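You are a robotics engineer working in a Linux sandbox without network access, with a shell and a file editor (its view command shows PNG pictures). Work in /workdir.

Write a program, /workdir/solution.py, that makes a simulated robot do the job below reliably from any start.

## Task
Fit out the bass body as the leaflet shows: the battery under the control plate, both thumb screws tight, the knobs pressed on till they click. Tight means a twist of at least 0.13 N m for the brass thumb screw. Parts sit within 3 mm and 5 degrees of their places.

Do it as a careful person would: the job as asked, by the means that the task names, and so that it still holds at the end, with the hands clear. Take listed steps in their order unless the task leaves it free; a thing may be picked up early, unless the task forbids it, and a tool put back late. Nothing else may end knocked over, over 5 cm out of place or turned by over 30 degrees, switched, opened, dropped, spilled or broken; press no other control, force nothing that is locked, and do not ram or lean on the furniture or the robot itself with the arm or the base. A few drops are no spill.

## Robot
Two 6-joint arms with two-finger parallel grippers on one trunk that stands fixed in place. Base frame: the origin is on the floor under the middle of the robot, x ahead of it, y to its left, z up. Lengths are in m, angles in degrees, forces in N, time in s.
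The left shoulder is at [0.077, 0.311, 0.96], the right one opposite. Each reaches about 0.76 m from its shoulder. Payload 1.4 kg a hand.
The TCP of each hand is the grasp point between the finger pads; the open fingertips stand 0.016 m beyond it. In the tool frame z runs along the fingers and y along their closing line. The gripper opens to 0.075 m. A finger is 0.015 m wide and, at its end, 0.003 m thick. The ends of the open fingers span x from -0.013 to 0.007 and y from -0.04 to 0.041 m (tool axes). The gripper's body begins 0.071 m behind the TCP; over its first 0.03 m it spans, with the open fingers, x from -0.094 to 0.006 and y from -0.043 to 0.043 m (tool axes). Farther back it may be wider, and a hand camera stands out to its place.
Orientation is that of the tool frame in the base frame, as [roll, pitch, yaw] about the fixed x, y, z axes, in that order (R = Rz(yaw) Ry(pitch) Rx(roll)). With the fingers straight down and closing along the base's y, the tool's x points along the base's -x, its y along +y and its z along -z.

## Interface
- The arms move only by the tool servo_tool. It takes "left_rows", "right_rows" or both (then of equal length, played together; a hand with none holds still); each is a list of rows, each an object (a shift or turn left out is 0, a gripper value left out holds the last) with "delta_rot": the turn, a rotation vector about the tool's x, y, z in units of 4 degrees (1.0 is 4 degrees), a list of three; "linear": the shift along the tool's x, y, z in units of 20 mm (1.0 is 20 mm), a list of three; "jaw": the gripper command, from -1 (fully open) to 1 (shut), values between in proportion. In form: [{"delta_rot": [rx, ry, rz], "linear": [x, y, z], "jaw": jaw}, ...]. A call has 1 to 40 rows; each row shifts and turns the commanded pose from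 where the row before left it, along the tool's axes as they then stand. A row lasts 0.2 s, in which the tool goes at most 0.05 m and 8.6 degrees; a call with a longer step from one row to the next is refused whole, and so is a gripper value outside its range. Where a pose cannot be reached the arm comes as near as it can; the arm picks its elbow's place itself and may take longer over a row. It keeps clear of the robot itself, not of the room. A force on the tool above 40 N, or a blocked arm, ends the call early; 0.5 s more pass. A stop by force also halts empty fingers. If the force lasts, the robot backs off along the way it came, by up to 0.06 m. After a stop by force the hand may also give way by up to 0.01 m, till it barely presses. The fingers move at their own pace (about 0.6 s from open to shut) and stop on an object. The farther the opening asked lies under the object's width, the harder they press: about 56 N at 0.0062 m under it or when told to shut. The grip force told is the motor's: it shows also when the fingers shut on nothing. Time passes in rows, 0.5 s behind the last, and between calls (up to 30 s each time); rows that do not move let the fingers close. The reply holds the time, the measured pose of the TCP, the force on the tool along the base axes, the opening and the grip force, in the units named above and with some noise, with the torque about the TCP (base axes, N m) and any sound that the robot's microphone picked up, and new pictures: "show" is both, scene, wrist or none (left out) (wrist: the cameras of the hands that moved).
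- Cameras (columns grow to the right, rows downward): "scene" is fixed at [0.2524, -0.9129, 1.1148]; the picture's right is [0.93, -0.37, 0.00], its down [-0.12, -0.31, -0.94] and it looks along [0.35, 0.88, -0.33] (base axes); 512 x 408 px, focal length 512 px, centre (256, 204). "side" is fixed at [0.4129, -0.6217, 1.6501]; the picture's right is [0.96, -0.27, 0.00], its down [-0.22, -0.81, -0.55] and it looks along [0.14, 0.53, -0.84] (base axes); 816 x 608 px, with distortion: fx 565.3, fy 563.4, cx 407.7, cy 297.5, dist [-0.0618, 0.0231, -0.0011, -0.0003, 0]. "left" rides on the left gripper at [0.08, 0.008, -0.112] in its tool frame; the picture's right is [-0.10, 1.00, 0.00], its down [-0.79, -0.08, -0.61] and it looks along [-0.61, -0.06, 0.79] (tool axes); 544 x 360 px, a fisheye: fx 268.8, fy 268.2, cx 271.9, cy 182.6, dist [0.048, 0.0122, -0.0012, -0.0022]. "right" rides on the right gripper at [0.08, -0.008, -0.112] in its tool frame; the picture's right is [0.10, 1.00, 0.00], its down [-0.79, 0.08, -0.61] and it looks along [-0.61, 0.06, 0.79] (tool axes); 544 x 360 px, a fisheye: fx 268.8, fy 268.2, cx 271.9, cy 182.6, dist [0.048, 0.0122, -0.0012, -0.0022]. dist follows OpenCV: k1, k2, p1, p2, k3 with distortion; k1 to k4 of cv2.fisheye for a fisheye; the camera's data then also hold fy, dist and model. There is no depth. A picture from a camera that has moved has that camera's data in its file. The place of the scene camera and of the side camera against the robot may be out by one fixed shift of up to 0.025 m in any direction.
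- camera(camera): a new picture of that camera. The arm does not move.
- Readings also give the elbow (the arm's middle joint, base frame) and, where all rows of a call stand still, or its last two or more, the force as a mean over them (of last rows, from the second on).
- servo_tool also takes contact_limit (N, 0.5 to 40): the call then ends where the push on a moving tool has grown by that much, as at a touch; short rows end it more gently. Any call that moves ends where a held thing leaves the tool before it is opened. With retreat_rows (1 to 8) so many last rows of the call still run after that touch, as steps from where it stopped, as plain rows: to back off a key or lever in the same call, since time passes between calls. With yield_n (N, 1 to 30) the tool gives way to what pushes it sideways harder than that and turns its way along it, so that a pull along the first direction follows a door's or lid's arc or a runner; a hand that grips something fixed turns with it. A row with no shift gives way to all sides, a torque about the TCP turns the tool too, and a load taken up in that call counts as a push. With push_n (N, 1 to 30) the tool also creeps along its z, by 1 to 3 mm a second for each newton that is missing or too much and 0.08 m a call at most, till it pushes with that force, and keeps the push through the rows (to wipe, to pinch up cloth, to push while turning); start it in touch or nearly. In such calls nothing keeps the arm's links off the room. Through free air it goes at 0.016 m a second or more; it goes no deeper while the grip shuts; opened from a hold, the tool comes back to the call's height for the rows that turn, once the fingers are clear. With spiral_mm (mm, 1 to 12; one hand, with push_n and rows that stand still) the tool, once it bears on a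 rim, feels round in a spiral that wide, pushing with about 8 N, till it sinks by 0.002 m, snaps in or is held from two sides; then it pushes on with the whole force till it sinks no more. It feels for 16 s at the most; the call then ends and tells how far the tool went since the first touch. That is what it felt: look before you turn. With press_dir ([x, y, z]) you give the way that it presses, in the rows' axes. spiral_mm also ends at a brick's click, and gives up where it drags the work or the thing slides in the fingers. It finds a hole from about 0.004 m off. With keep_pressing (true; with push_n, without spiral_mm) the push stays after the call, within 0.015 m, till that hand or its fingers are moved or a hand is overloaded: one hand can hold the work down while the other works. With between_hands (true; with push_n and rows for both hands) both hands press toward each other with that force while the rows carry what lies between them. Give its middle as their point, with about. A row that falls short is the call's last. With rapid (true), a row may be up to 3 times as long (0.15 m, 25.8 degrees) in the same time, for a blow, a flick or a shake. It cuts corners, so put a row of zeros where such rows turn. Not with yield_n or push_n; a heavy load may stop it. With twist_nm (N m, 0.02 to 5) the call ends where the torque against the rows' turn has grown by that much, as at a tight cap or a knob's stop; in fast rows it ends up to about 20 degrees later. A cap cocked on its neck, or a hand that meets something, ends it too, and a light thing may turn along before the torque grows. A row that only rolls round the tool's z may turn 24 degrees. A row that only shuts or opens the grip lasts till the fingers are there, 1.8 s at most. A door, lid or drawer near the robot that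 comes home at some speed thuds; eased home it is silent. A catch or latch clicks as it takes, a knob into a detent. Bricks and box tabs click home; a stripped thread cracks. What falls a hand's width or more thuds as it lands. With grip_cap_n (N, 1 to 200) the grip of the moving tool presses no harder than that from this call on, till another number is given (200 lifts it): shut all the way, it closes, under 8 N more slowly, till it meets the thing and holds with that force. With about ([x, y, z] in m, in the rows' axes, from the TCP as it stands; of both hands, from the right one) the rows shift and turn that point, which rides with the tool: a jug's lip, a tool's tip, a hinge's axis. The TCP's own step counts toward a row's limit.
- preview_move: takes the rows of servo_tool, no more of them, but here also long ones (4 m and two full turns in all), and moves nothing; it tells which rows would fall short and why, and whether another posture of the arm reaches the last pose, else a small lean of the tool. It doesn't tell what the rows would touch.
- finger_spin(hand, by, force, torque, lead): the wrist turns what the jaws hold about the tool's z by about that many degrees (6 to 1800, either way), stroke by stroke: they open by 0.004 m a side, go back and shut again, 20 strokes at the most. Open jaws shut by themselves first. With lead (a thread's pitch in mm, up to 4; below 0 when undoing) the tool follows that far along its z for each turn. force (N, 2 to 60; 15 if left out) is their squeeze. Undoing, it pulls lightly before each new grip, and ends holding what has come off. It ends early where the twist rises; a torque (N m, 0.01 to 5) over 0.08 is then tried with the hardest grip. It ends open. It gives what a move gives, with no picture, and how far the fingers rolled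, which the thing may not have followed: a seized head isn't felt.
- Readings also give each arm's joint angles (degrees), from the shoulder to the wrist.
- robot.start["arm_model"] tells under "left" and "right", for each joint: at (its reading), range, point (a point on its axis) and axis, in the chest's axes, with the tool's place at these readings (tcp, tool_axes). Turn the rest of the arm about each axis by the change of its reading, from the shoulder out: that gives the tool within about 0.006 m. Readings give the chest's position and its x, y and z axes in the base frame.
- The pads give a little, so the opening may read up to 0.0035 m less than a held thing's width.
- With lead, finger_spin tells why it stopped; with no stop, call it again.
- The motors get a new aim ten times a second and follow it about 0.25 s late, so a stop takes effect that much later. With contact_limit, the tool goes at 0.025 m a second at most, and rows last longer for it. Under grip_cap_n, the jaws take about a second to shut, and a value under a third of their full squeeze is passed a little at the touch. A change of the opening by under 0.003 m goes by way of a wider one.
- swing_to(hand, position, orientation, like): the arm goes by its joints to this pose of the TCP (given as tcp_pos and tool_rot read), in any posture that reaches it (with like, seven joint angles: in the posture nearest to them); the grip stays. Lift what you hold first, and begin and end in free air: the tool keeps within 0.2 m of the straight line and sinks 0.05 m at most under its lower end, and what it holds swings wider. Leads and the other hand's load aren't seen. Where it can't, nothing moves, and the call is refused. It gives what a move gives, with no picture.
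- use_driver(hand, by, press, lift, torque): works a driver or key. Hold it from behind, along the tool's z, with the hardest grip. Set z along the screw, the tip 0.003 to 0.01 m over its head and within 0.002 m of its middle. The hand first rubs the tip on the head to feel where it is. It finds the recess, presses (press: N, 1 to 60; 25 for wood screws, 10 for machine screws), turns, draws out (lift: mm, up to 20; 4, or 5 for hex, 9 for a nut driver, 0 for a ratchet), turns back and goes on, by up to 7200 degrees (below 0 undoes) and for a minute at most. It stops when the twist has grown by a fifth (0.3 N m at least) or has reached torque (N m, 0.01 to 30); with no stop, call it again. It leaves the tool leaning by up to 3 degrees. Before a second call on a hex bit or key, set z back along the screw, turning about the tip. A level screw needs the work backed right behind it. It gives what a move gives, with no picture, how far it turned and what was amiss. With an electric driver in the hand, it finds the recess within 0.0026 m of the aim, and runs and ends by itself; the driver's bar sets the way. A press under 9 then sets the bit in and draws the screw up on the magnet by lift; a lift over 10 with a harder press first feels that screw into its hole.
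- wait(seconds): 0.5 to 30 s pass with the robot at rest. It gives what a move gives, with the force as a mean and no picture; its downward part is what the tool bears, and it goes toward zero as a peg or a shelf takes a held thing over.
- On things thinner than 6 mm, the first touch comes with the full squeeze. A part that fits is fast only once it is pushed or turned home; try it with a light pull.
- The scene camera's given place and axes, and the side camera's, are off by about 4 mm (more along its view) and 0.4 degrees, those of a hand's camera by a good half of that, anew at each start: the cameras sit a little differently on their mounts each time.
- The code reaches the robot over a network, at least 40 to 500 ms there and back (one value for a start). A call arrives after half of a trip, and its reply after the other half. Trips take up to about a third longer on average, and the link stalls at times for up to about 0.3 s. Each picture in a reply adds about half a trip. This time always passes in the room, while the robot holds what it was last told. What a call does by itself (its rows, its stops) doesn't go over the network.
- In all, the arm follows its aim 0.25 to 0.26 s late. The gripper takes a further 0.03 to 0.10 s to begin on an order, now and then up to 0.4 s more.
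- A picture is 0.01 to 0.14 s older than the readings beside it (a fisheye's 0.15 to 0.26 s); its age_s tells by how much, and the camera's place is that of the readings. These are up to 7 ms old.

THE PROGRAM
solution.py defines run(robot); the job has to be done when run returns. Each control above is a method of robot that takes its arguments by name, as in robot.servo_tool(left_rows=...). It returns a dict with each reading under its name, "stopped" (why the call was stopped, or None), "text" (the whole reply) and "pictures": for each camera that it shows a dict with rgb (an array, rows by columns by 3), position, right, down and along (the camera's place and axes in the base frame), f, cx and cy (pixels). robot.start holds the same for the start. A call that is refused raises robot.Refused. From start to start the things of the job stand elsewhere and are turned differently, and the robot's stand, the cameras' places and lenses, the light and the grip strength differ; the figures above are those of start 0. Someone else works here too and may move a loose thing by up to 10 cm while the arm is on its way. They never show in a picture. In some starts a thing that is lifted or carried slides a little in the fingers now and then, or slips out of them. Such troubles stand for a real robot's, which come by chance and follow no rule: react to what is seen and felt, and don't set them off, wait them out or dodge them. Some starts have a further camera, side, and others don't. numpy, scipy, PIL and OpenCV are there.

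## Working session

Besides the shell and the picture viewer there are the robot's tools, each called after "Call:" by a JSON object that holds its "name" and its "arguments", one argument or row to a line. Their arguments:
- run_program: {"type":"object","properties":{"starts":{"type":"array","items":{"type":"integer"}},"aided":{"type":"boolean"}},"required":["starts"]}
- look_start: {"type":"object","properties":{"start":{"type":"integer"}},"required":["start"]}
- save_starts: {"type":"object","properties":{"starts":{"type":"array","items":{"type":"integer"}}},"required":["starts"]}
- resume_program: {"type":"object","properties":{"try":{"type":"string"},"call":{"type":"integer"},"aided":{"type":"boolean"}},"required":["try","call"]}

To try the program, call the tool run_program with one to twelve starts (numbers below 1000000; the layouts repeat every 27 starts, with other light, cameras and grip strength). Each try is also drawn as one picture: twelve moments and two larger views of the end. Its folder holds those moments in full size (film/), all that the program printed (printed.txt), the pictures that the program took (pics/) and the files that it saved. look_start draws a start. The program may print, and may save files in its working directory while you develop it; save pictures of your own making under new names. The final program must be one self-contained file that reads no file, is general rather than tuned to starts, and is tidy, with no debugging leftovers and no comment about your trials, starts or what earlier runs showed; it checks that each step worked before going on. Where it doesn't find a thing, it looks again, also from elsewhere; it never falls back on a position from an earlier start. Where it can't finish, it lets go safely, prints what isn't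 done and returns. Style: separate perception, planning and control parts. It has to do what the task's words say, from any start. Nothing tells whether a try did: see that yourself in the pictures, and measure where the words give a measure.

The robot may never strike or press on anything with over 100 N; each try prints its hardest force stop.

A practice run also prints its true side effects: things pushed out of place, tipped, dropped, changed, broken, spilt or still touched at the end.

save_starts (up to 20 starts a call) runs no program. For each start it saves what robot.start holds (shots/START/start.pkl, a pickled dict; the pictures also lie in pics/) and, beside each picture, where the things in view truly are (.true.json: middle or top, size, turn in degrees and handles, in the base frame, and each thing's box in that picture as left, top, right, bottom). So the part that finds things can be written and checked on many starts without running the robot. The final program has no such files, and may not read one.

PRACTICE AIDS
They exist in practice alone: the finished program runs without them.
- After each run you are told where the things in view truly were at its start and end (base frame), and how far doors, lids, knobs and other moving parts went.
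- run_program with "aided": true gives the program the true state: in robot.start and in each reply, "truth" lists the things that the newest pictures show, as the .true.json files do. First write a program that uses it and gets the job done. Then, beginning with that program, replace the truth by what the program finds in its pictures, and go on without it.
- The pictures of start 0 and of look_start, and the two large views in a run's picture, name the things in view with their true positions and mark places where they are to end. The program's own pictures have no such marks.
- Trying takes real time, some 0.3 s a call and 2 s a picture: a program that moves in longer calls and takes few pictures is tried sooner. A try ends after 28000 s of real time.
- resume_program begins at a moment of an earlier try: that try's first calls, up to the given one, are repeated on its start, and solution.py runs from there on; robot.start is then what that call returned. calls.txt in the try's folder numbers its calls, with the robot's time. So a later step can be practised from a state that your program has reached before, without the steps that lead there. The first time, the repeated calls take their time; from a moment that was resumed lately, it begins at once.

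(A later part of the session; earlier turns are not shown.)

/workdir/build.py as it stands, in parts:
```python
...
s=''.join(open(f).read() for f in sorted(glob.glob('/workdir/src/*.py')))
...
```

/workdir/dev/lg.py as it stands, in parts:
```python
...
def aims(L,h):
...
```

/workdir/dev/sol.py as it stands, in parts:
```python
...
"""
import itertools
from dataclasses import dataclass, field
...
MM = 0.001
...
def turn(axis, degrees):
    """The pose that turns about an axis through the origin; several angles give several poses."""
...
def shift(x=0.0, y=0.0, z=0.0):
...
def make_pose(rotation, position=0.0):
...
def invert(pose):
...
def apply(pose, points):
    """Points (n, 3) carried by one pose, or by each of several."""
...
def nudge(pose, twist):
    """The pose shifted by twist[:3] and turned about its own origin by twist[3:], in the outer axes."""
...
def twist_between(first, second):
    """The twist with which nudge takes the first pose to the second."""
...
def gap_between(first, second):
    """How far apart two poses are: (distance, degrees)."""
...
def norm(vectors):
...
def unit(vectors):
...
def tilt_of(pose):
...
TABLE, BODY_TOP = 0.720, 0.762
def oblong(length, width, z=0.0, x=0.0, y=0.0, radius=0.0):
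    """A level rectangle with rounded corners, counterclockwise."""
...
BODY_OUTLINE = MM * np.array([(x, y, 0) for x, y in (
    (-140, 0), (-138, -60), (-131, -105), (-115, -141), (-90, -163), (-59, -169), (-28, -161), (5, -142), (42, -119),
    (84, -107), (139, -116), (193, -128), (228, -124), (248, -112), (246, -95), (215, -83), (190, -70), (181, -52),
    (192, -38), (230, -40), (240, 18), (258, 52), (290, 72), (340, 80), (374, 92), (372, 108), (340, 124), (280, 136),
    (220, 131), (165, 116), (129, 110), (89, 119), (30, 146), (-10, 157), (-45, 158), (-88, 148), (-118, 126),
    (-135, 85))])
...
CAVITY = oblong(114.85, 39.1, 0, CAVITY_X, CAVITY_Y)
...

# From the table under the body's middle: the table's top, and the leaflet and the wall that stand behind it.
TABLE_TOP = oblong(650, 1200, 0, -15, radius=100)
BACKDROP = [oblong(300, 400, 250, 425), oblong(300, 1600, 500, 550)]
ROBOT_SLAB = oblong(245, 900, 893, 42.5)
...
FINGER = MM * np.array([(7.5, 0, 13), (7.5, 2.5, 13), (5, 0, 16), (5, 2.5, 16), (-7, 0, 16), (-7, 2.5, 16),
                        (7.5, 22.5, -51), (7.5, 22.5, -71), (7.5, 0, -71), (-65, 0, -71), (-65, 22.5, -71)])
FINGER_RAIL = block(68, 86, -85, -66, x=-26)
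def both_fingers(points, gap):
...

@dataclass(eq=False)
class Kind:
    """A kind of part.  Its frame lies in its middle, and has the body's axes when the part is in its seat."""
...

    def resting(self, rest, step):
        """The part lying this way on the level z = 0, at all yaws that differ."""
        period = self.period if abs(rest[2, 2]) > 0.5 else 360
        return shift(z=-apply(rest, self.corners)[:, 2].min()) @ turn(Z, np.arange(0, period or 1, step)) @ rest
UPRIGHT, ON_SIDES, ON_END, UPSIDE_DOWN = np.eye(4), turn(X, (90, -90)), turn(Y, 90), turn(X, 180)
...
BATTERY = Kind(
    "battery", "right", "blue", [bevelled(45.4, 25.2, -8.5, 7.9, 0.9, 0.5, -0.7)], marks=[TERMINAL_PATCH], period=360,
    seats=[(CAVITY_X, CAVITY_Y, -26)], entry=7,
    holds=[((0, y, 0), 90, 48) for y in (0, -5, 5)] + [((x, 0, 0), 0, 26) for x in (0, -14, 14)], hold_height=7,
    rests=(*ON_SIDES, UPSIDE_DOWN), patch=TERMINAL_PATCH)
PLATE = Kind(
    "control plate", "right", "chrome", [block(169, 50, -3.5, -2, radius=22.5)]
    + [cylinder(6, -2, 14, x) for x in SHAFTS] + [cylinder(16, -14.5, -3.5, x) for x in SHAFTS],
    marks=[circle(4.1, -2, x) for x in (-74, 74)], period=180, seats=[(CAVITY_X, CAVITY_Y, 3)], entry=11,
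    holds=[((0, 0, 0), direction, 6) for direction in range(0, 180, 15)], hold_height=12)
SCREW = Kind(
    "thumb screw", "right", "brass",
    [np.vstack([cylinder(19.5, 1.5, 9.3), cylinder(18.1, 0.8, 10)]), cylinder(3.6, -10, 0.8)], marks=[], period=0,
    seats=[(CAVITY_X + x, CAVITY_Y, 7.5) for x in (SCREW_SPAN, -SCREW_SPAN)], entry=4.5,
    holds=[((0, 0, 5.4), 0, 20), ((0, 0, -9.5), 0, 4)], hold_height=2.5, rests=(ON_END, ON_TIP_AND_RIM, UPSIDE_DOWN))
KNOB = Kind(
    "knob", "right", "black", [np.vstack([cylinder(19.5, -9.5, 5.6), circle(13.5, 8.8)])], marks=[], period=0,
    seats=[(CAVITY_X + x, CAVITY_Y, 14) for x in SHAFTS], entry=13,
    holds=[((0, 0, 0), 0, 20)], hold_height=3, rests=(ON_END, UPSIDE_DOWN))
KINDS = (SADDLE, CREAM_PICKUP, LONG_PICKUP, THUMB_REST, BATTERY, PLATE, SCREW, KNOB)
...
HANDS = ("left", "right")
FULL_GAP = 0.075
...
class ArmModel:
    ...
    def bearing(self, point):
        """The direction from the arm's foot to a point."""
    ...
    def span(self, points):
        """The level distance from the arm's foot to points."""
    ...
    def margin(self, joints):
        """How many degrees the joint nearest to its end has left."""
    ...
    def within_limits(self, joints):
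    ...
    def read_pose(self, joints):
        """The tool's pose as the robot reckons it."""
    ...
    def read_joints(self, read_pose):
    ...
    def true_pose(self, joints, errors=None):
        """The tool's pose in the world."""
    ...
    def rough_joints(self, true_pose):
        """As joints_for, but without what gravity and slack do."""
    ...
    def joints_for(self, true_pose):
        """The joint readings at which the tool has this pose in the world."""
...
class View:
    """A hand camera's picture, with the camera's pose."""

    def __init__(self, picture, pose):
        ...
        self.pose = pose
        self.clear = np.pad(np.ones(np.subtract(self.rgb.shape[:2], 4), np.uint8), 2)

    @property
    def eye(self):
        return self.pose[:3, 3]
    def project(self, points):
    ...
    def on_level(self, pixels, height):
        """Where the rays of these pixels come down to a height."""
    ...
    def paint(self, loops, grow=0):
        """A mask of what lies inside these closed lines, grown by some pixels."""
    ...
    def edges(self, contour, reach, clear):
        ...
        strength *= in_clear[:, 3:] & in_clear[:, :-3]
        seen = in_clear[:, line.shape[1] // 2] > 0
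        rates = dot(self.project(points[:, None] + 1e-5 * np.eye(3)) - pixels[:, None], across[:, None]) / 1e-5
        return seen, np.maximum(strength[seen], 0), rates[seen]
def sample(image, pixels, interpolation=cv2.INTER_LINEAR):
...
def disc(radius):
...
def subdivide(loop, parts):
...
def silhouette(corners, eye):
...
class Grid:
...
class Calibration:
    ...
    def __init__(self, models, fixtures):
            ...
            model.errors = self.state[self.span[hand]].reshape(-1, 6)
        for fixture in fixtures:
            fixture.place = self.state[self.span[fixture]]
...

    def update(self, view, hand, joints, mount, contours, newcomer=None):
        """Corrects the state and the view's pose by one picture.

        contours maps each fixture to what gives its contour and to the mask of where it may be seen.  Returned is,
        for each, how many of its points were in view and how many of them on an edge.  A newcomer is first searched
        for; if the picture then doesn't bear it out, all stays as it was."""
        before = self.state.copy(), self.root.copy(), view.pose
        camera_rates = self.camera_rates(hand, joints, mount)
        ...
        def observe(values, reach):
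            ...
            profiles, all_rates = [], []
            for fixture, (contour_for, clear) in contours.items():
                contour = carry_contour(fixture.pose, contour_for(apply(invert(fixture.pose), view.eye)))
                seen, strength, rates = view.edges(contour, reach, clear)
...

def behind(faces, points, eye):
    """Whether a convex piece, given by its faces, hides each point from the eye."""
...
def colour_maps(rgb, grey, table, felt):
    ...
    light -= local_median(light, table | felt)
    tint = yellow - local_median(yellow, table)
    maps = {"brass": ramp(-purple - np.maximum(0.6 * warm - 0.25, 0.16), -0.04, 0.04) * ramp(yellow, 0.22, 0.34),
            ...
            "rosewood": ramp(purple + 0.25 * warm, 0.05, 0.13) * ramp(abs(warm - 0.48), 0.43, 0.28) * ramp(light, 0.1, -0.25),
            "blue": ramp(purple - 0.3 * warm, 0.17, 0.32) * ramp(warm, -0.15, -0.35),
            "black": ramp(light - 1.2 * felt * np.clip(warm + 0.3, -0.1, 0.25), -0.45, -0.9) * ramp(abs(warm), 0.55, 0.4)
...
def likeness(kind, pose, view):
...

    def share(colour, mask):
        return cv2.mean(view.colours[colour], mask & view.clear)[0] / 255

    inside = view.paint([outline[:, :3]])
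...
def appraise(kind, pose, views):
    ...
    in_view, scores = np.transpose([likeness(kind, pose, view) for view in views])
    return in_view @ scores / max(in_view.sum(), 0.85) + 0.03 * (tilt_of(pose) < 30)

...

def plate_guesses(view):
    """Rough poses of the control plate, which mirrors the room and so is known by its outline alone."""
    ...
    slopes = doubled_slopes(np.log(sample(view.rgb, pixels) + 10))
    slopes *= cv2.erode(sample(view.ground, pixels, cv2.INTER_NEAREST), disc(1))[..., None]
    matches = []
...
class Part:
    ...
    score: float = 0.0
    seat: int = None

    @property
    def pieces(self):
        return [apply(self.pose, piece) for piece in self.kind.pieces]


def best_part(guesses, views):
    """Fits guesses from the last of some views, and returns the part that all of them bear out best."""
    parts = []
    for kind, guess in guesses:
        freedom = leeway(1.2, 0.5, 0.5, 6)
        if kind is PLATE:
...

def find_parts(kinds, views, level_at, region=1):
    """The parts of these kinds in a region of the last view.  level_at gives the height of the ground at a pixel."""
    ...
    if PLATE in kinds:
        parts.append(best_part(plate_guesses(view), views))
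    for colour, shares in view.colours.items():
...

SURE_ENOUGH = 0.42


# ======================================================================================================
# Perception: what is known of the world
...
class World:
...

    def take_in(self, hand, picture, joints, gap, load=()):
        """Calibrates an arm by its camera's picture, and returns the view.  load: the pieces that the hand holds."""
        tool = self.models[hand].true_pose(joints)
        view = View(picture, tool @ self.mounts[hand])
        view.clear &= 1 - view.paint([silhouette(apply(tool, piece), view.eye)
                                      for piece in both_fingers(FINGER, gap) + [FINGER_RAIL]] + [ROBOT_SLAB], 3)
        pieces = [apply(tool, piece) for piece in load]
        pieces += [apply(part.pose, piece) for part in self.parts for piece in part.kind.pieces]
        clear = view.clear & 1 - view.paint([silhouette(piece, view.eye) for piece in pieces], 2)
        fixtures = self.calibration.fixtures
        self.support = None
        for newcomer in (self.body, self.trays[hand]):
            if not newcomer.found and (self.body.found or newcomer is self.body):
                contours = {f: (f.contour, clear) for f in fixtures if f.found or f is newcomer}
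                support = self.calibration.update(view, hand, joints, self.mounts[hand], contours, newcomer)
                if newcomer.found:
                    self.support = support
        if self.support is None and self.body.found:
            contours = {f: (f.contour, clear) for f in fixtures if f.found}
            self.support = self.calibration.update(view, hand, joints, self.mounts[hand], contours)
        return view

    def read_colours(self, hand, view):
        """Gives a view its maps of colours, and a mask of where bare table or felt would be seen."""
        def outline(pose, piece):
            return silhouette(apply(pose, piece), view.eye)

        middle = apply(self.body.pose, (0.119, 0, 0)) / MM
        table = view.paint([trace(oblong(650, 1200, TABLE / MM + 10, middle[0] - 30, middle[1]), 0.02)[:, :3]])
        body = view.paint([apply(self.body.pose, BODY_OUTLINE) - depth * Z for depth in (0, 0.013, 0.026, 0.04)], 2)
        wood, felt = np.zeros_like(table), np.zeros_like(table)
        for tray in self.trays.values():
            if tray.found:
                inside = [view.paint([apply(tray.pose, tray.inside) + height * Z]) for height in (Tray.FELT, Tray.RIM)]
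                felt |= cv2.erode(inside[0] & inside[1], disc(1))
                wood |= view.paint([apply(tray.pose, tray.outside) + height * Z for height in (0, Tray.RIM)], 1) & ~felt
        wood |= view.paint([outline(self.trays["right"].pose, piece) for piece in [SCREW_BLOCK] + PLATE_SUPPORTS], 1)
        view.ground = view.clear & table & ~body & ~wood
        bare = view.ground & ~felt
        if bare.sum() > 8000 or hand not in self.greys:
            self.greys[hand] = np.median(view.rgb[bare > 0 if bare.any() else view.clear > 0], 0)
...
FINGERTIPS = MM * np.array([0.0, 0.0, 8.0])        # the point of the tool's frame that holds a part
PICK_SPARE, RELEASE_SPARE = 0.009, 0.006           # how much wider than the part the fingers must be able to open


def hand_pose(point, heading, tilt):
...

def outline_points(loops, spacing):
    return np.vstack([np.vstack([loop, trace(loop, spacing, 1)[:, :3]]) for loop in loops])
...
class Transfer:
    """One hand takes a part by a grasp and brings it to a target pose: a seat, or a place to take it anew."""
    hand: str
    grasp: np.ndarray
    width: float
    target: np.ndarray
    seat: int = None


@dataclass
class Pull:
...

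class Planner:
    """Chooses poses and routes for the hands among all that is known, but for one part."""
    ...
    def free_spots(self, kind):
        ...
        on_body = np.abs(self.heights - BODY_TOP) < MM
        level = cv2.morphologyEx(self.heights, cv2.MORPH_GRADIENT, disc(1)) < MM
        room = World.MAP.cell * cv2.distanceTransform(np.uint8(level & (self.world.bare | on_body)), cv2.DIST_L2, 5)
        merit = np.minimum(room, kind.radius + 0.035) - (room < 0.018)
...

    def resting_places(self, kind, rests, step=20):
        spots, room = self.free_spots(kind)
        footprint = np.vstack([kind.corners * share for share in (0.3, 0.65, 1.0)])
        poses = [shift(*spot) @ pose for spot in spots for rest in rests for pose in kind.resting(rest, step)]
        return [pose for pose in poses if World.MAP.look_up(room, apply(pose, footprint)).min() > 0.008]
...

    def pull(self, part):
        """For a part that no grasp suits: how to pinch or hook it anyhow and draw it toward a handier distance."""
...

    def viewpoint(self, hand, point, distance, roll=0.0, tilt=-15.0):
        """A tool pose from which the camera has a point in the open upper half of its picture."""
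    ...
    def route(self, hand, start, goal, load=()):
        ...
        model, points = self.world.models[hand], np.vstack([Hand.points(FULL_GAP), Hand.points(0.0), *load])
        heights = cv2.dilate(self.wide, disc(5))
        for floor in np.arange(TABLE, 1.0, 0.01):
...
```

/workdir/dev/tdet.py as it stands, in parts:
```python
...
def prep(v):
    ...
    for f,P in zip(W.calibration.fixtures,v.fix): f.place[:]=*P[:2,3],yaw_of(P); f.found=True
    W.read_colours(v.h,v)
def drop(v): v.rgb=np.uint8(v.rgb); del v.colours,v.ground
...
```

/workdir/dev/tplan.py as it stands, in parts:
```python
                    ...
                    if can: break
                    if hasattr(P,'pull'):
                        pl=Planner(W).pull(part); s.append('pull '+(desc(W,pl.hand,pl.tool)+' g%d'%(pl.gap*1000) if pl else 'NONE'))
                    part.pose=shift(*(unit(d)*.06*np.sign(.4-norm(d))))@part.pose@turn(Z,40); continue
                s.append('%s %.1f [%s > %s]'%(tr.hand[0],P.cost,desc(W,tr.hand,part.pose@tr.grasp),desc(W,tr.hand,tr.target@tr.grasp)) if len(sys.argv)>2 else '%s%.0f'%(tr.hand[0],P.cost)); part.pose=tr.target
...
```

```bash
cd /workdir && python - <<'E'
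from ed import *
# ---------------- vision
sub(30,'''np.uint8), 2)

    @property''','''np.uint8), 2)
        self.body = np.zeros_like(self.clear)

    @property''')
sub(30,'''    """A hand camera's picture, with the camera's pose."""''','''    """A hand camera's picture, with the camera's pose.  Its masks: clear is where the robot hides nothing, and body
    is where the body hides what is lower than its top."""''')
sub(30,'''        seen = in_clear[:, line.shape[1] // 2] > 0
''','''        screened = sample(self.body, pixels[None], cv2.INTER_NEAREST)[0] & (points[:, 2] < BODY_TOP - 2 * MM)
        seen = in_clear[:, line.shape[1] // 2] > screened
''')
# ---------------- parts seen
sub(40,'''    def share(colour, mask):
        return cv2.mean(view.colours[colour], mask & view.clear)[0] / 255
''','''    def share(colour, mask):
        return cv2.mean(view.colours[colour], mask & view.clear & ~(view.body * (pose[2, 3] < BODY_TOP - 5 * MM)))[0] / 255
''')
sub(40,"+ 0.03 * (tilt_of(pose) < 30)","- (0.04 if kind is SCREW else 0.12) * (tilt_of(pose) > 12)")
sub(40,'''            "blue": ramp(purple - 0.3 * warm, 0.17, 0.32) * ramp(warm, -0.15, -0.35),''','''            "blue": ramp(deep - (np.median(deep[felt > 0]) if felt.sum() > 500 else 0.05), 0.09, 0.2) * ramp(warm, -0.15, -0.35),''')
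sub(40,'''    tint = yellow - local_median(yellow, table)''','''    tint, deep = yellow - local_median(yellow, table), purple - 0.3 * warm''')
sub(40,'''

SURE_ENOUGH = 0.42
''','')
sub(40,'''def behind(''','''SURE_ENOUGH, STILL_THERE = 0.66, 0.5        # how like a part a picture must be to find it, and to keep it


def behind(''')
sub(40,'''def find_parts(''','''def better_fit(kind, pose, views, usual, unusual, margin=0.1):
    """Fits a part with the freedom that it usually has, or with more if that is clearly better.  Returned are its
    pose and whether more was needed."""
    fits = [fit_part(kind, pose, views, freedom) for freedom in (usual, unusual)]
    scores = [np.mean([likeness(kind, fit, view)[1] for view in views]) for fit in fits]
    strayed = scores[1] > scores[0] + margin
    return fits[int(strayed)], strayed


def leeway_in_hand(tool, slide, degrees):
    """The freedom of a part between the pads, which hold it across their faces (mm and degrees)."""
    across = tool[:3, 1]
    return np.r_[np.c_[MM * np.array([slide * unit(np.cross(across, Z)), 0.6 * slide * Z, 0.6 * across]), np.zeros((3, 3))],
                 np.c_[np.zeros((2, 3)), np.radians([degrees * across, 0.7 * Z])]]


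def find_parts(''')
# ---------------- world
between(45,"    def take_in",None,'''    def take_in(self, hand, picture, joints, gap, load=()):
        """Calibrates an arm by its camera's picture, and returns the view.  load: the pieces that the hand holds."""
        tool = self.models[hand].true_pose(joints)
        view = View(picture, tool @ self.mounts[hand])
        robot = [apply(tool, piece) for piece in both_fingers(FINGER, gap) + [FINGER_RAIL]]
        view.clear &= ~view.paint([silhouette(piece, view.eye) for piece in robot], 3)
        view.clear &= ~view.paint([subdivide(ROBOT_SLAB - depth * Z, 8) for depth in (0, 0.025, 0.05)], 3)
        pieces = [apply(tool, piece) for piece in load] + [piece for part in self.parts for piece in part.pieces]
        clear = view.clear & ~view.paint([silhouette(piece, view.eye) for piece in pieces], 2)
        known = [fixture for fixture in self.calibration.fixtures if fixture.found]
        newcomer = next((fixture for fixture in (self.body, self.trays[hand]) if not fixture.found), None)
        self.mask_body(view)
        if newcomer:
            self.calibration.update(view, hand, joints, self.mounts[hand], known + [newcomer], clear, newcomer)
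        if known and not (newcomer and newcomer.found):
            self.calibration.update(view, hand, joints, self.mounts[hand], known, clear)
        self.mask_body(view)
        self.read_colours(hand, view)
        return view

    def mask_body(self, view):
        if self.body.found:
            view.body = view.paint([apply(self.body.pose, BODY_OUTLINE) - depth * Z for depth in (0.005, 0.02)])
            view.body &= ~view.paint([apply(self.body.pose, CAVITY)])

    def read_colours(self, hand, view):
        """Gives a view its maps of colours, and a mask of where bare table or felt would be seen."""
        table = view.paint([subdivide(self.table_part(TABLE_TOP), 6)], 3)
        body = view.paint([apply(self.body.pose, BODY_OUTLINE) - depth * Z for depth in (0.003, 0.02, 0.038)], 2)
        wood, felt = np.zeros_like(table), np.zeros_like(table)
        for tray in self.trays.values():
            if tray.found:
                low, high = (view.paint([apply(tray.pose, tray.inside) + z * Z]) for z in (Tray.FELT, Tray.RIM))
                felt |= cv2.erode(low & high, disc(1))
                wood |= view.paint([apply(tray.pose, tray.outside) + z * Z for z in (0, Tray.RIM)], 1) & ~felt
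                wood |= view.paint([apply(tray.pose, top * (1, 1, z)) for top in tray.blocks for z in (0.4, 0.7, 1)], 1)
        view.ground = view.clear & table & ~body & ~wood
        bare = view.ground & ~felt
        if bare.sum() > 8000 or hand not in self.greys:
            self.greys[hand] = np.median(view.rgb[bare > 0 if bare.any() else view.clear > 0], 0)
        view.colours = colour_maps(view.rgb, self.greys[hand], bare, view.ground & felt)

    def notice(self, views, side):
        """Brings the loose parts and the bare ground up to date with the last of some views.  It looks at the ground
        on one side of the body for the kinds that are laid out there, or, with no side, everywhere for all kinds."""
        view, heights = views[-1], self.heights()
        ground = view.on_level(np.dstack(np.indices(view.clear.shape)[::-1]), TABLE)
        region = np.uint8(norm(ground - view.eye) < 0.42)
        plain = region & view.ground & (view.colours["plain"] > 127)
        self.bare |= sample(plain, view.project(self.MAP.at_height(TABLE)), cv2.INTER_NEAREST) > 0
        if side:
            region &= (ground[..., 1] - self.body.place[1]) * (1 if side == "left" else -1) > -0.04
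        else:
            top = cv2.erode(np.uint8(np.abs(heights - BODY_TOP) < MM), disc(3))
            top = self.MAP.look_up(top, view.on_level(np.dstack(np.indices(view.clear.shape)[::-1]), BODY_TOP))
            view.ground |= top & view.clear
            view.colours["plain"] |= 255 * top

        def level_at(pixel):
            if view.body[tuple(np.int32(pixel[::-1]))]:
                return BODY_TOP
            return min(self.MAP.look_up(heights, view.on_level(pixel, TABLE + 0.013)), TABLE + Tray.FELT)

        def belied(part):
            pixel = view.project(part.pose[None, None, :3, 3])
            in_view, score = likeness(part.kind, fit_part(part.kind, part.pose, [view], leeway(2, 0.5, 1, 4)), view)
            return sample(region & view.ground, pixel, cv2.INTER_NEAREST).any() and in_view > 0.85 and score < 0.35

        kinds = [kind for kind in KINDS if side in (None, kind.side) and self.free_seats(kind)]
        found = find_parts(kinds, views, level_at, region)
        for part in found:
            part.score -= 0.6 * norm(part.pose[:3, 3] - view.eye)
        self.parts = [old for old in self.parts if old.seat is not None or old.kind not in kinds or not belied(old)]
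        for part in found:
            rivals = [old for old in self.parts if part.overlaps(old) or part.kind is old.kind is PLATE]
            if all(old.seat is None and part.score > old.score - 0.05 * (old.kind is part.kind) for old in rivals):
                self.parts = [old for old in self.parts if old not in rivals] + [part]

    def confirm(self, part, view):
        """Corrects a loose part's pose by a close view.  Returns whether it is still there."""
        pose = fit_part(part.kind, part.pose, [view], leeway(1.6, 0.5, 0.5, 2.5))
        in_view, score = likeness(part.kind, pose, view)
        if score > STILL_THERE:
            part.pose = pose
        return score > STILL_THERE or not in_view

    def sight_plate(self, view):
        """Corrects the pose of the plate, which has some play in its seat."""
        for plate in self.seated(PLATE):
            plate.pose = fit_part(PLATE, self.seat_pose(PLATE, 0), [view], leeway(1.2, 0.01, 0.01, 0.5))
''')
sub(40,'''for piece in self.kind.pieces]

''','''for piece in self.kind.pieces]

    def overlaps(self, other):
        """Whether two parts would take up the same room, seen from above."""
        outlines = [cv2.convexHull(np.float32(part.pieces[0][:, :2] / MM)) for part in (self, other)]
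        return cv2.intersectConvexConvex(*outlines)[0] > 0.3 * min(map(cv2.contourArea, outlines))

''')
sub(40,"def plate_guesses(view):","def plate_guesses(view, region):")
sub(40,"sample(view.ground, pixels, cv2","sample(view.ground & region, pixels, cv2")
sub(40,"plate_guesses(view), views","plate_guesses(view, region), views")
sub(35,"mount, contours, newcomer=None):","mount, fixtures, clear, newcomer=None):")
between(35,"        contours maps each fixture","        before =",'''        The fixtures' edges are looked for in the mask clear.  Returned is, for each, how many of its points were in
        view and how many of them on an edge.  A newcomer is first searched for; if the picture then doesn't bear it
        out, all stays as it was."""
''')
sub(35,"for fixture, (contour_for, clear) in contours.items():","for fixture in fixtures:")
sub(35,"contour_for(apply(","fixture.contour(apply(")
# ---------------- planning
between(50,"@dataclass\nclass Pull","class Planner",'')
sub(50,'''or a place to take it anew."""
    hand: str
    grasp: np.ndarray
    width: float
    target: np.ndarray
    seat: int = None
''','''or a place to take it anew.
    In a pinch the part may turn as the fingers shut, and so be narrower than width."""
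    hand: str
    grasp: np.ndarray
    width: float
    target: np.ndarray
    seat: int = None
    pinch: bool = False
''')
between(50,"    def pull(self","    def viewpoint",'''    def pinch(self, part, hand):
        """For a part that no grasp suits: a transfer to a handier place with the fingers askew, or None."""
        model, middle, top = self.world.models[hand], part.pieces[0].mean(0), part.pieces[0][:, 2].max()
        count, random, size = 80000, np.random.default_rng(len(self.world.mishaps)), part.kind.radius + 0.008
        headings, tilts, rolls = random.uniform((-90, -40, -45), (90, 70, 45), (count, 3)).T
        tools = hand_pose(middle, model.bearing(middle) + headings, tilts) @ turn(Z, rolls)
        tools[:, :3, 3] += random.uniform((-size, -size, 0), (size, size, top - middle[2] + 0.003), (count, 3))
        tools = tools[model.margin(model.rough_joints(tools)) > 2]

        def depth(gap):
            points = apply(invert(part.pose) @ tools, Hand.points(gap)[Hand.TIPS])
            return np.minimum(points - part.kind.pieces[0].min(0), part.kind.pieces[0].max(0) - points).min(-1).max(-1)

        tools = tools[depth(0.0) > 3 * MM][:4000]
        gaps = np.arange(0.032, FULL_GAP, 0.007)
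        costs = np.array([np.where(depth(gap) < -3.5 * MM, self.strain(hand, tools, gap), np.inf) for gap in gaps])
        costs += 0.03 / depth(0.0) + 6 * np.abs(tools[:, 2, 1]) + 30 * gaps[:, None]
        for _ in range(5 * np.isfinite(costs).any()):
            gap, best = lowest(costs)
            grasp = invert(part.pose) @ tools[best]
            place = self.place_for(hand, part, grasp, gaps[gap])
            if place is not None and np.isfinite(costs[gap, best]):
                return Transfer(hand, grasp, gaps[gap] - PICK_SPARE, place, pinch=True)
            costs[:, best] = np.inf
        return None

    def place_for(self, hand, part, grasp, gap):
        """Where a hand can set down a part that it holds by a grasp, in the way that it lay before; or None."""
        rest = max((UPRIGHT, *part.kind.rests), key=lambda rest: rest[2] @ part.pose[2, :] - part.pose[2, 3] * rest[2, 3])
        places = np.reshape(self.resting_places(part.kind, [rest], 10, whole_turn=True), (-1, 4, 4))
        costs = self.strain(hand, places @ grasp, gap) + 3 * (places[:, 2, 3] > BODY_TOP)
        costs += 8 * np.abs(self.world.models[hand].span(places[:, :3, 3]) - 0.42)
        return places[np.argmin(costs)] if np.isfinite(costs).any() else None

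    def stroke(self, hand, point):
        """The tool's poses through as long a clockwise stroke about an upright screw as the arm can make."""
        headings, strokes = self.world.models[hand].bearing(point) + np.arange(105, -106, -STROKE_STEP), []
        for tilt in range(-12, 55, 6):
            poses = hand_pose(point, headings, tilt)
            able = np.all([self.strain(hand, raised(poses, lift), SCREW_GAP) < 3 for lift in (0, STROKE_LIFT)], 0)
            runs = [list(run) for can, run in itertools.groupby(range(len(poses)), able.__getitem__) if can]
            strokes += [(STROKE_STEP * len(run) - 2 * abs(tilt), poses[run]) for run in runs if len(run) > 3]
        return max(strokes, key=lambda stroke: stroke[0], default=(0, None))[1]

''')
sub(50,"rest[2] @ part.pose[2, :] - part.pose[2, 3] * rest[2, 3])","rest[2] @ part.pose[2])")
sub(50,'''    def resting_places(self, kind, rests, step=20):''','''    def resting_places(self, kind, rests, step=20, whole_turn=False):''')
sub(50,"for pose in kind.resting(rest, step)]","\n                 for pose in kind.resting(rest, step, whole_turn)]")
sub(17,"def resting(self, rest, step):","def resting(self, rest, step, whole_turn=False):")
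sub(17,"if abs(rest[2, 2]) > 0.5 else 360","if abs(rest[2, 2]) > 0.9 and not whole_turn else 360")
sub(50,"(self.world.bare | on_body)","(self.world.bare & near | on_body)")
sub(50,"        level = cv2.morph","        near = World.MAP.mask([self.world.table_part(WORK_AREA)]) > 0\n        level = cv2.morph")
sub(15,"the table's top, and the leaflet and the wall that stand behind it.\nTABLE_TOP = oblong(650, 1200, 0, -15, radius=100)","the table's top, the part of it that holds no other goods, and the leaflet\n# and the wall that stand behind it.\nTABLE_TOP, WORK_AREA = oblong(650, 1200, 0, -15, radius=100), oblong(470, 1140, 0, -55, radius=140)")
sub(50,'''must be able to open
''','''must be able to open
SCREW_GAP, STROKE_LIFT, STROKE_STEP = 0.034, 0.014, 7
''')
sub(50,"heights = cv2.dilate(self.wide, disc(5))","heights = np.maximum(cv2.dilate(self.wide, disc(5)), TABLE + 0.028)")
E
cat > src/60_control.py <<'E'


# ======================================================================================================
# Control: moving an arm
# ======================================================================================================

class Setback(Exception):
    """A step didn't work out; it can be tried anew."""


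def eased(count):
    """Shares of a way, one for each row, that start and end gently."""
    return 0.5 - 0.5 * np.cos(np.pi * np.arange(1, count + 1) / count)[:, None]


def rows_between(first, second):
    """The rows that take the commanded pose from one pose to another."""
    distance, degrees = gap_between(first, second)
    shares = np.linspace(0, 1, 2 + int(max(distance / 0.048, degrees / 8.3)))
    poses = nudge(first, shares[:, None] * twist_between(first, second))
    return [{"linear": (step[:3, 3] / 0.02).tolist(),
             "delta_rot": (Rotation.from_matrix(step[:3, :3]).as_rotvec(degrees=True) / 4).tolist()}
            for step in invert(poses[:-1]) @ poses[1:]]


class Arm:
    """Moves one arm's tool to poses in the world.

    The soft joints come to rest off their aim, so the aim is kept beyond the goal by a twist, the trim."""

    def __init__(self, robot, world, hand):
        self.robot, self.world, self.hand, self.model = robot, world, hand, world.models[hand]
        self.joints, self.travelled, self.sounds = np.zeros(6), np.zeros(6), []
        self.part = self.hold = None        # the part between the fingers, and its pose in the tool's frame
        self.note(robot.start)
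        self.take_aim()

    @property
    def pose(self):
        return self.model.true_pose(self.joints)

    @property
    def gap(self):
        return self.reply[f"{self.hand}_finger_gap"]

    @property
    def load(self):
        return Part(self.part.kind, self.hold).pieces if self.part else []

    def note(self, reply):
        joints = self.model.read_joints(read_tool(reply, self.hand))
        self.travelled = self.travelled + np.abs(joints - self.joints)
        self.reply, self.joints = reply, joints
        self.sounds.append(str(reply.get("heard")))

    def take_aim(self):
        """Makes the commanded pose, which the robot doesn't report, the present one."""
        self.aim, self.trim = self.joints, np.zeros(6)
        if "commanded pose is now the measured one" not in self.reply["text"]:
            with contextlib.suppress(self.robot.Refused):
                self.note(self.robot.swing_to(hand=self.hand, position=self.reply[f"{self.hand}_tcp_pos"],
                                              orientation=self.reply[f"{self.hand}_tool_rot"]))

    def play(self, aims, gap=None, **options):
        """Commands these joint readings, one to a row.  Returns whether a twist that was asked for ended it."""
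        poses = self.model.read_pose(np.vstack([self.aim, aims]))
        rows = [row for pair in zip(poses, poses[1:]) for row in rows_between(*pair)]
        if gap is not None:
            rows[0]["jaw"] = float(1 - 2 * min(gap / FULL_GAP, 1))
        for first in range(0, len(rows), 40):
            self.note(self.robot.servo_tool(**{f"{self.hand}_rows": rows[first:first + 40]}, **options))
            stopped = self.reply["stopped"]
            if stopped or "out of reach" in self.reply["text"]:
                self.take_aim()
                if stopped and "torque grew" in stopped:
                    return True
                raise Setback(stopped or "the arm fell short of a pose")
        self.aim = aims[-1]
        return False

    def aims_for(self, poses):
        return self.model.within_limits(self.model.joints_for(poses))

    def line(self, start, goal, speed):
        """The aims along a straight line from an aim to a pose."""
        origin = self.model.true_pose(start)
        twist = twist_between(origin, goal)
        count = int(1.5 + max(norm(twist[:3]) / (0.2 * speed), norm(twist[3:]) / 0.07))
        return self.aims_for(nudge(origin, eased(count) * twist))

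    def swing(self, start, goal):
        """The aims between two aims, with all joints turning evenly."""
        poses = self.model.read_pose(np.linspace(start, goal, 11))
        distance, degrees = 10 * np.max([gap_between(*pair) for pair in zip(poses, poses[1:])], 0)
        return start + eased(int(1.5 + max(distance / 0.028, degrees / 4.8, 18 * np.sqrt(distance)))) * (goal - start)

    def travel(self, goal, gap=None):
        """Goes up, across over all obstacles, and down to a pose."""
        over_start, over_goal = Planner(self.world).route(self.hand, self.pose, goal, self.load)
        up = self.line(self.aim, over_start, 0.08)
        across = self.swing(up[-1], self.aims_for(over_goal))
        self.play(np.vstack([up, across, self.line(across[-1], goal, 0.06)]), gap)
        self.trim = np.clip(0.7 * twist_between(self.pose, goal), -0.01, 0.01)

    def move(self, goal, speed=0.04):
        """Goes straight to a pose, and returns the twist that is still missing."""
        self.play(self.line(self.aim, nudge(goal, self.trim), speed))
        return twist_between(self.pose, goal)

    def follow(self, poses, **options):
        return self.play(self.aims_for(shift(*self.trim[:3]) @ poses), **options)

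    def descend(self, goal, height, tolerance, rounds=2):
        """Comes down to a pose from a height over it, and returns the twist that is still missing.  It goes by steps
        and trims the aim after each, since the joints' friction then keeps its sign."""
        for again in range(rounds):
            if again:
                self.move(raised(goal, height + 6 * MM))
            for share in (0.7, 0.42, 0.2, 0.0):
                missing = self.move(raised(goal, share * height))
                if missing[2] < -8 * MM:
                    break
                if share:
                    self.trim = np.clip(self.trim + 0.7 * missing, -0.015, 0.015)
            missing = twist_between(self.pose, goal)
            if norm(missing[:2]) < tolerance and abs(missing[2]) < 1.5 * MM:
                break
        return missing

    def stay(self, gap=None, **options):
        self.play(np.tile(self.aim, (2, 1)), gap, **options)

    def look(self):
        self.stay(show="wrist")
        self.world.calibration.note_travel(self.hand, self.travelled)
        self.travelled = np.zeros(6)
        return self.world.take_in(self.hand, self.reply["pictures"][self.hand], self.joints, self.gap, self.load)
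E
cat > src/65_skills.py <<'E'


# ======================================================================================================
# Control: handling the parts
# ======================================================================================================

class Worker(Arm):
    """An arm with the skills that the job needs.  Each raises a Setback if it finds that it hasn't worked."""

    APPROACH, PECKS, GENTLE_GRIP, FULL_GRIP = 0.025, 16, 6, 200
    SNUG, TIGHT = 0.1, 0.2        # twists on a thumb screw, N m

    def park(self):
        side = np.sign(self.model.foot[1, 3])
        place = hand_pose((0.3, 0.5 * side, 0.93), 40 * side, 10)
        if gap_between(self.pose, place)[0] > 0.04:
            self.travel(place)

    def look_at(self, point, distance, roll=0.0, tilt=-15.0):
        """A view of a point, or None if the camera can't get there."""
        tool = Planner(self.world).viewpoint(self.hand, np.array(point), distance, roll, tilt)
        if tool is None:
            return None
        with self.heading_for(tool):
            self.travel(tool, FULL_GAP)
        return self.look()

    @contextlib.contextmanager
    def heading_for(self, tool):
        """Lets later plans shun a tool pose if something goes wrong on the way to it or at it."""
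        try:
            yield
        except Setback:
            self.world.mishaps.append(tool)
            raise

    def pick(self, part, transfer):
        gap = Planner(self.world, part).opening(self.hand, part.pose @ transfer.grasp, transfer.width)
        with self.heading_for(part.pose @ transfer.grasp):
            self.travel(raised(part.pose @ transfer.grasp, self.APPROACH), gap)
            if not self.world.confirm(part, self.look()):
                raise Setback("it is no longer where it was")
            missing = self.descend(part.pose @ transfer.grasp, self.APPROACH, 2 * MM, rounds=3)
            if norm(missing[:3]) > 5 * MM:
                raise Setback("the fingers didn't get down beside it")
            planned = invert(transfer.grasp)
            hold = nudge(planned, twist_between(planned, invert(self.pose) @ part.pose) * (1, 0, 1, 0, 1, 0))
            self.stay(0.0, grip_cap_n=self.GENTLE_GRIP)
            if transfer.pinch:
                self.move(raised(self.pose, self.APPROACH))
            self.stay(0.0, grip_cap_n=self.FULL_GRIP)
            if self.gap < 1.2 * MM or not (transfer.pinch or -4.5 * MM < self.gap - transfer.width < 1.5 * MM):
                self.stay(gap)
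                raise Setback("the fingers didn't shut on it")
        self.world.parts.remove(part)
        self.part, self.hold = part, hold

    def check_grip(self):
        if self.gap < 1.2 * MM:
            raise Setback("it has slipped out of the fingers")

    def release(self):
        """Opens the fingers and draws them up from the part, which then belongs to the world again."""
        part, part.pose = self.part, self.pose @ self.hold
        self.move(self.pose)
        self.stay(Planner(self.world).opening(self.hand, raised(self.pose, 2 * MM), self.gap + 1.5 * MM))
        self.part = None
        self.world.parts.append(part)
        self.move(raised(self.pose, self.APPROACH + 5 * MM))

    def set_down(self, place):
        part, goal = self.part, place @ invert(self.hold)
        with self.heading_for(goal):
            self.travel(raised(goal, self.APPROACH))
        self.check_grip()
        self.descend(raised(goal, 4 * MM), self.APPROACH - 4 * MM, 3 * MM, rounds=1)
        self.move(raised(goal, -3 * MM), speed=0.02)
        self.release()
        part.pose = make_pose(place[:3, :3], (*part.pose[:2, 3], place[2, 3]))

    def sight_hold(self, expected):
        """Measures the held part's pose in the fingers.  Returned is the pose to expect next time."""
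        view, tool = self.look(), self.pose
        self.check_grip()
        self.world.sight_plate(view)
        pose, slid = better_fit(self.part.kind, tool @ expected, [view],
                                leeway_in_hand(tool, 1.0, 0.7), leeway_in_hand(tool, 4, 7))
        self.hold = invert(tool) @ pose
        return self.hold if slid else expected

    def insert(self, transfer):
        """Lowers the held part into its seat, trying ever farther round the middle until it goes in."""
        part, kind, expected = self.part, self.part.kind, self.hold
        in_seat = invert(self.world.seat_pose(kind, transfer.seat)) @ transfer.target
        clear = (kind.entry + 3.5) * MM
        hover = max(clear + 0.016, BODY_TOP + 0.015 - apply(transfer.target, kind.corners)[:, 2].min())
        with self.heading_for(transfer.target @ transfer.grasp):
            self.travel(raised(transfer.target @ invert(self.hold), hover))
            for peck in range(self.PECKS):
                expected = self.sight_hold(expected)
                offset = apply(turn(Z, 137.5 * peck), X) * 0.9 * MM * np.sqrt(max(peck - 1, 0))
                goal = shift(*offset) @ self.world.seat_pose(kind, transfer.seat) @ in_seat @ invert(self.hold)
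                self.descend(raised(goal, clear), hover - clear, 0.9 * MM)
                standing = -self.move(raised(goal, -7 * MM), speed=0.02)[2]
                if standing < min(0.5 * kind.entry, 4) * MM:
                    break
                self.move(raised(goal, hover + 4 * MM))
            else:
                raise Setback("it doesn't go into its seat")
        self.press_home(goal, until_click=kind is KNOB)
        self.release()
        part.pose, strayed = better_fit(kind, self.world.seat_pose(kind, transfer.seat), [self.look()],
                                        leeway(0.9, 0.7, 1, 1.5), leeway(3, 3, 8, 5), margin=0.2)
        if strayed:
            raise Setback("it doesn't sit in its seat")
        part.seat, part.pose = transfer.seat, self.world.seat_pose(kind, transfer.seat)

    def press_home(self, goal, until_click):
        """Presses by aiming below the seat; the soft joints turn that into a few newtons for each centimetre."""
        first = len(self.sounds) - 1
        for depth in (0.012, 0.02, 0.03, 0.04):
            self.move(raised(goal, -depth), speed=0.02)
            if not until_click or "snap" in " ".join(self.sounds[first:]):
                return
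        raise Setback("it doesn't click")

    def tighten(self, screw):
        """Runs a thumb screw down with a light grip, stroke by stroke, then tightens it slowly with a firm one."""
        stroke = Planner(self.world, screw).stroke(self.hand, screw.pose[:3, 3] + 6.5 * MM * Z)
        if stroke is None:
            raise Setback("the hand can't turn it")
        self.travel(raised(stroke[0], STROKE_LIFT), SCREW_GAP)
        turned, snug, misses = 0.0, False, 0
        while turned < 3400 and misses < 4:
            self.descend(stroke[0], STROKE_LIFT, 2.5 * MM)
            self.stay(0.0, grip_cap_n=self.FULL_GRIP if snug else 16)
            steps = 1
            if abs(self.gap - 0.019) > 3 * MM:
                misses += 1
            else:
                poses = turned_by(stroke[0], screw.pose, np.arange(0, -min(80, STROKE_STEP * len(stroke)), -2)) if snug else stroke
                resisted = self.follow(raised(poses, -3 * MM), twist_nm=self.TIGHT if snug else self.SNUG)
                steps += np.argmin([gap_between(pose, self.pose)[1] for pose in stroke])
                turned += STROKE_STEP * (steps - 1)
                screw.tight, snug = snug and resisted, resisted or turned > 2600
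            self.stay(SCREW_GAP)
            self.move(raised(stroke[steps - 1], STROKE_LIFT + 4 * MM))
            if screw.tight:
                return
            self.follow(raised(stroke[steps - 1::-1], STROKE_LIFT + 4 * MM))
        raise Setback("it doesn't take its thread")
E
cat > src/70_job.py <<'E'


# ======================================================================================================
# The job
# ======================================================================================================

class Job:
    # For the left hand: the point looked at, the camera's distance, and the hand's roll and tilt.
    SURVEY = [((0.45, 0.0), 0.33, 0, 0), ((0.42, 0.0), 0.25, -50, 0), ((0.5, 0.15), 0.25, 40, 20),
              ((0.5, 0.3), 0.33, 0, -15), ((0.35, 0.3), 0.26, 60, -20), ((0.6, 0.3), 0.25, -30, 25),
              ((0.4, 0.45), 0.28, -40, -15)]
    NEEDS = {PLATE: BATTERY, SCREW: PLATE, KNOB: PLATE}
    SETBACKS_ALLOWED = 9

    def __init__(self, robot):
        self.world = World(robot.start)
        self.workers = {hand: Worker(robot, self.world, hand) for hand in HANDS}
        self.last_seen = {}

    def worker(self, hand):
        """A hand's worker, with the other arm out of its way."""
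        for other in self.workers.values():
            if other.hand != hand:
                other.park()
        return self.workers[hand]

    def nearest_hand(self, point):
        return min(HANDS, key=lambda hand: self.world.models[hand].span(point))

    def scan(self, hand, point, distance, roll, tilt, side):
        """Looks at a point of the table and notes the parts about it."""
        try:
            view = self.worker(hand).look_at((*point, TABLE + 0.02), distance, roll, tilt)
        except Setback as setback:
            print(f"a look was left out: {setback}")
            return
        if view and self.world.trays[hand].found:
            self.world.notice([view], side)

    def survey(self, hand):
        """Finds the body and the hand's tray, calibrates the arm against them, and notes the parts."""
        sign = 1 if hand == "left" else -1
        for offset in ((0, 0), (0.07, -0.07), (-0.07, 0.07)):
            for point, distance, roll, tilt in self.SURVEY:
                self.scan(hand, np.add(point, offset) * (1, sign), distance, sign * roll, tilt, hand)
            if self.world.trays[hand].found:
                return True
        return False

    def search(self, kind):
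        """Looks over the table, from where such a part was last seen outward, until one turns up."""
        origin = self.last_seen.get(kind, self.world.trays[kind.side].pose)[:3, 3]
        points = self.world.table_part(np.array([(x, y, 0) for x in (-0.24, -0.05, 0.14) for y in np.arange(-0.48, 0.5, 0.16)]))
        points = [origin] + sorted(points, key=lambda point: norm(point - origin))
        for roll, side in ((30, kind.side), (-50, None), (70, None)):
            for point in points:
                if self.world.loose(kind):
                    return
                if side in (None, self.nearest_hand(point)):
                    self.scan(self.nearest_hand(point), point[:2], 0.26 if side else 0.2, roll, -15, side)

    def inspect(self, part):
        """Looks at a part closely from two sides, and returns it as it is found."""
        point, kind = part.pose[:3, 3], part.kind
        self.last_seen[kind] = part.pose
        worker = self.worker(self.nearest_hand(point))
        turn_about = 25 * np.sin(2.0 * len(self.world.mishaps))
        views = [view for roll in (-40, 40) if (view := worker.look_at(point, 0.19, roll + turn_about))]
        self.world.parts.remove(part)
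        side = kind.side if worker.hand == kind.side and point[2] < BODY_TOP else None
        for first in range(len(views)):
            self.world.notice(views[first:] + views[:first], side)
        for found in self.world.loose(kind):
            if norm(found.pose[:3, 3] - point) < kind.radius + 0.01:
                if kind is not PLATE:
                    found.pose, _ = better_fit(kind, found.pose, views, leeway(1, 0.5, 0.5, 2), leeway(2, 3, 9, 3))
                return found
        raise Setback("it isn't where it was seen")

    def bring_home(self, part):
        """Brings a part to the next seat of its kind, setting it down on the way where it needs another grasp."""
        seat = self.world.free_seats(part.kind)[0]
        for _ in range(6):
            planner = Planner(self.world, part)
            transfer = planner.transfer(part, seat) or planner.pinch(part, self.nearest_hand(part.pose[:3, 3]))
            if not transfer:
                part.score -= 1
                raise Setback("no grasp brings it to its seat")
            worker = self.worker(transfer.hand)
            self.last_seen[part.kind] = part.pose
            worker.pick(part, transfer)
            if transfer.seat is not None:
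                worker.insert(transfer)
                return worker
            worker.set_down(transfer.target)
            if transfer.pinch or part.kind is SCREW:
                part = self.inspect(part)
        raise Setback("it needs too many grasps")

    def let_go(self):
        """After a setback: sets down what a hand still holds, and frees the fingers."""
        for worker in self.workers.values():
            if worker.part and worker.gap < 1.2 * MM:
                self.last_seen[worker.part.kind], worker.part = worker.pose, None
            for _ in range(3):
                if worker.part:
                    place = Planner(self.world).place_for(worker.hand, worker.part, invert(worker.hold), worker.gap + PICK_SPARE)
                    with contextlib.suppress(Setback):
                        worker.set_down(worker.part.pose if place is None else place)

    def fit_one(self, kind):
        """Takes the farthest of the likeliest parts, which suits the farthest seat, and fits it."""
        likeliest = sorted(self.world.loose(kind), key=lambda part: -part.score)[:len(self.world.free_seats(kind))]
        model = self.world.models[kind.side]
        part = max(likeliest, key=lambda part: model.span(part.pose[:3, 3]) + tilt_of(part.pose) / 300 + min(part.score, 0))
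        worker = self.bring_home(self.inspect(part))
        for screw in self.world.seated(SCREW):
            if not screw.tight:
                try:
                    worker.tighten(screw)
                except Setback:
                    screw.seat = None
                    raise

    def fit_all(self, kind):
        setbacks = 0
        while self.world.free_seats(kind) and setbacks < self.SETBACKS_ALLOWED:
            self.search(kind)
            if not self.world.loose(kind):
                print(f"{kind.name}: none is to be found")
                return
            try:
                self.fit_one(kind)
                print(f"{kind.name}: fitted")
            except Setback as setback:
                print(f"{kind.name}: {setback}")
                setbacks += 1
                self.let_go()

    def run(self):
        if not all(self.survey(hand) for hand in HANDS[::-1]):
            print("NOT DONE: the body or a tray wasn't found, so nothing is fitted")
            return
        for kind in KINDS:
            if kind not in self.NEEDS or not self.world.free_seats(self.NEEDS[kind]):
                self.fit_all(kind)
        missing = [f"{len(seats)} x {kind.name}" for kind in KINDS if (seats := self.world.free_seats(kind))]
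        print("NOT DONE: " + ", ".join(missing) if missing else "All parts are fitted.")


def run(robot):
    job = Job(robot)
    try:
        job.run()
    except robot.Refused as refusal:
        print(f"NOT DONE: the robot refused a move: {refusal}")
        job.let_go()
    for worker in job.workers.values():
        with contextlib.suppress(Setback):
            worker.park()
E
python - <<'E'
from ed import *
sub(0,"import itertools","import contextlib\nimport itertools")
sub(40,"    seat: int = None\n","    seat: int = None\n    tight: bool = False\n")
sub(50,"def outline_points",'''def turned_by(tool, part, degrees):
    """The tool's poses when it is turned about a part's z."""
    return part @ turn(Z, degrees) @ invert(part) @ tool


def outline_points''')
sub('dev/tplan.py',"""                    if hasattr(P,'pull'):
                        pl=Planner(W).pull(part); s.append('pull '+(desc(W,pl.hand,pl.tool)+' g%d'%(pl.gap*1000) if pl else 'NONE'))
""","""                    pl=P.pinch(part,kind.side); s.append('pinch '+(desc(W,pl.hand,part.pose@pl.grasp)+' slope%d g%d > '%(np.degrees((part.pose@pl.grasp)[2,1]),pl.width*1000+9)+desc(W,pl.hand,pl.target@pl.grasp) if pl else 'NONE'))
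                    if pl: part.pose=pl.target; continue
""")
E
sh plan.sh 'NOG|Error|line'; cd dev; sed -i 's/    W.read_colours(v.h,v)/    v.body=0*v.clear; W.mask_body(v); W.read_colours(v.h,v)/' tdet.py; python tdet2.py 2
```

```text
0 7s long:NOGRASP r0.579,pinch r0.57 t29 j6:-33 m28 slope0 g53 > r0.37 t29 j6:-6 m45,l0 rest:r4,l0 battery:r5,r3 screw:r10
7 4s cream:l3,r1 long:NOGRASP r0.695,pinch r0.67 t52 j6:23 m14 slope4 g67 > r0.40 t52 j6:84 m33,l0
8 24s long:NOGRASP r0.721,pinch NONE,l8,r0 battery:r5,r3 screw:r4,r0
13 4s long:NOGRASP r0.549,pinch r0.55 t32 j6:-62 m16 slope2 g39 > r0.41 t32 j6:-28 m56,l0 rest:r3,l0
14 3s cream:l5,r2 long:NOGRASP r0.662,pinch r0.64 t52 j6:28 m28 slope0 g39 > r0.39 t52 j6:86 m31,l0
15 2s long:NOGRASP r0.689,pinch r0.66 t48 j6:-15 m21 slope0 g46 > r0.37 t48 j6:-58 m43,l0 battery:r6
18 4s saddle:NOGRASP r0.733,pinch NONE,l5 saddle:NOGRASP r0.672,pinch r0.66 t53 j6:8 m28 slope-1 g39 > r0.37 t53 j6:-48 m37,l3 long:NOGRASP r0.597,pinch r0.59 t38 j6:-53 m18 slope-3 g53 > r0.38 t38 j6:-32 m41,l0 screw:NOGRASP r0.724,pinch r0.71 t61 j6:-41 m15 slope-35 g32 > r0.38 t61 j6:31 m26,r0
20 4s saddle:l6,l2 knob:NOGRASP r0.155,pinch r0.17 t-39 j6:12 m37 slope0 g39 > r0.41 t-39 j6:88 m29,l0
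22 5s saddle:NOGRASP r0.688,pinch r0.67 t52 j6:-11 m18 slope0 g46 > r0.37 t52 j6:95 m22,l0 saddle:l5,r2 cream:l3,r1 rest:r8
107 0.9260470176411566
saddle {'ok': (57, 0.9, 1.05, 1.14), 'wrong': (4, 0.78, 0.82, 0.86)}
cream pickup {'ok': (27, 1.02, 1.09, 1.16)}
long pickup {'ok': (6, 0.95, 1.05, 1.08), 'false': (1, 0.67, 0.67, 0.67)}
thumb rest {'ok': (4, 1.06, 1.09, 1.14)}
battery {'ok': (15, 1.04, 1.2, 1.27), 'miss': (4, 0.85, 0.87, 1.09)}
control plate {'ok': (8, 0.93, 1.03, 1.1), 'miss': (2, 1.08, 1.09, 1.1), 'false': (2, 0.68, 0.69, 0.71)}
thumb screw {'ok': (19, 0.69, 0.94, 1.03), 'wrong': (5, 0.85, 0.91, 0.92), 'miss': (2, 0.45, 0.56, 0.66), 'false': (2, 0.68, 0.69, 0.69)}
knob {'ok': (45, 0.82, 0.93, 0.97), 'miss': (1, 0.57, 0.57, 0.57)}
```

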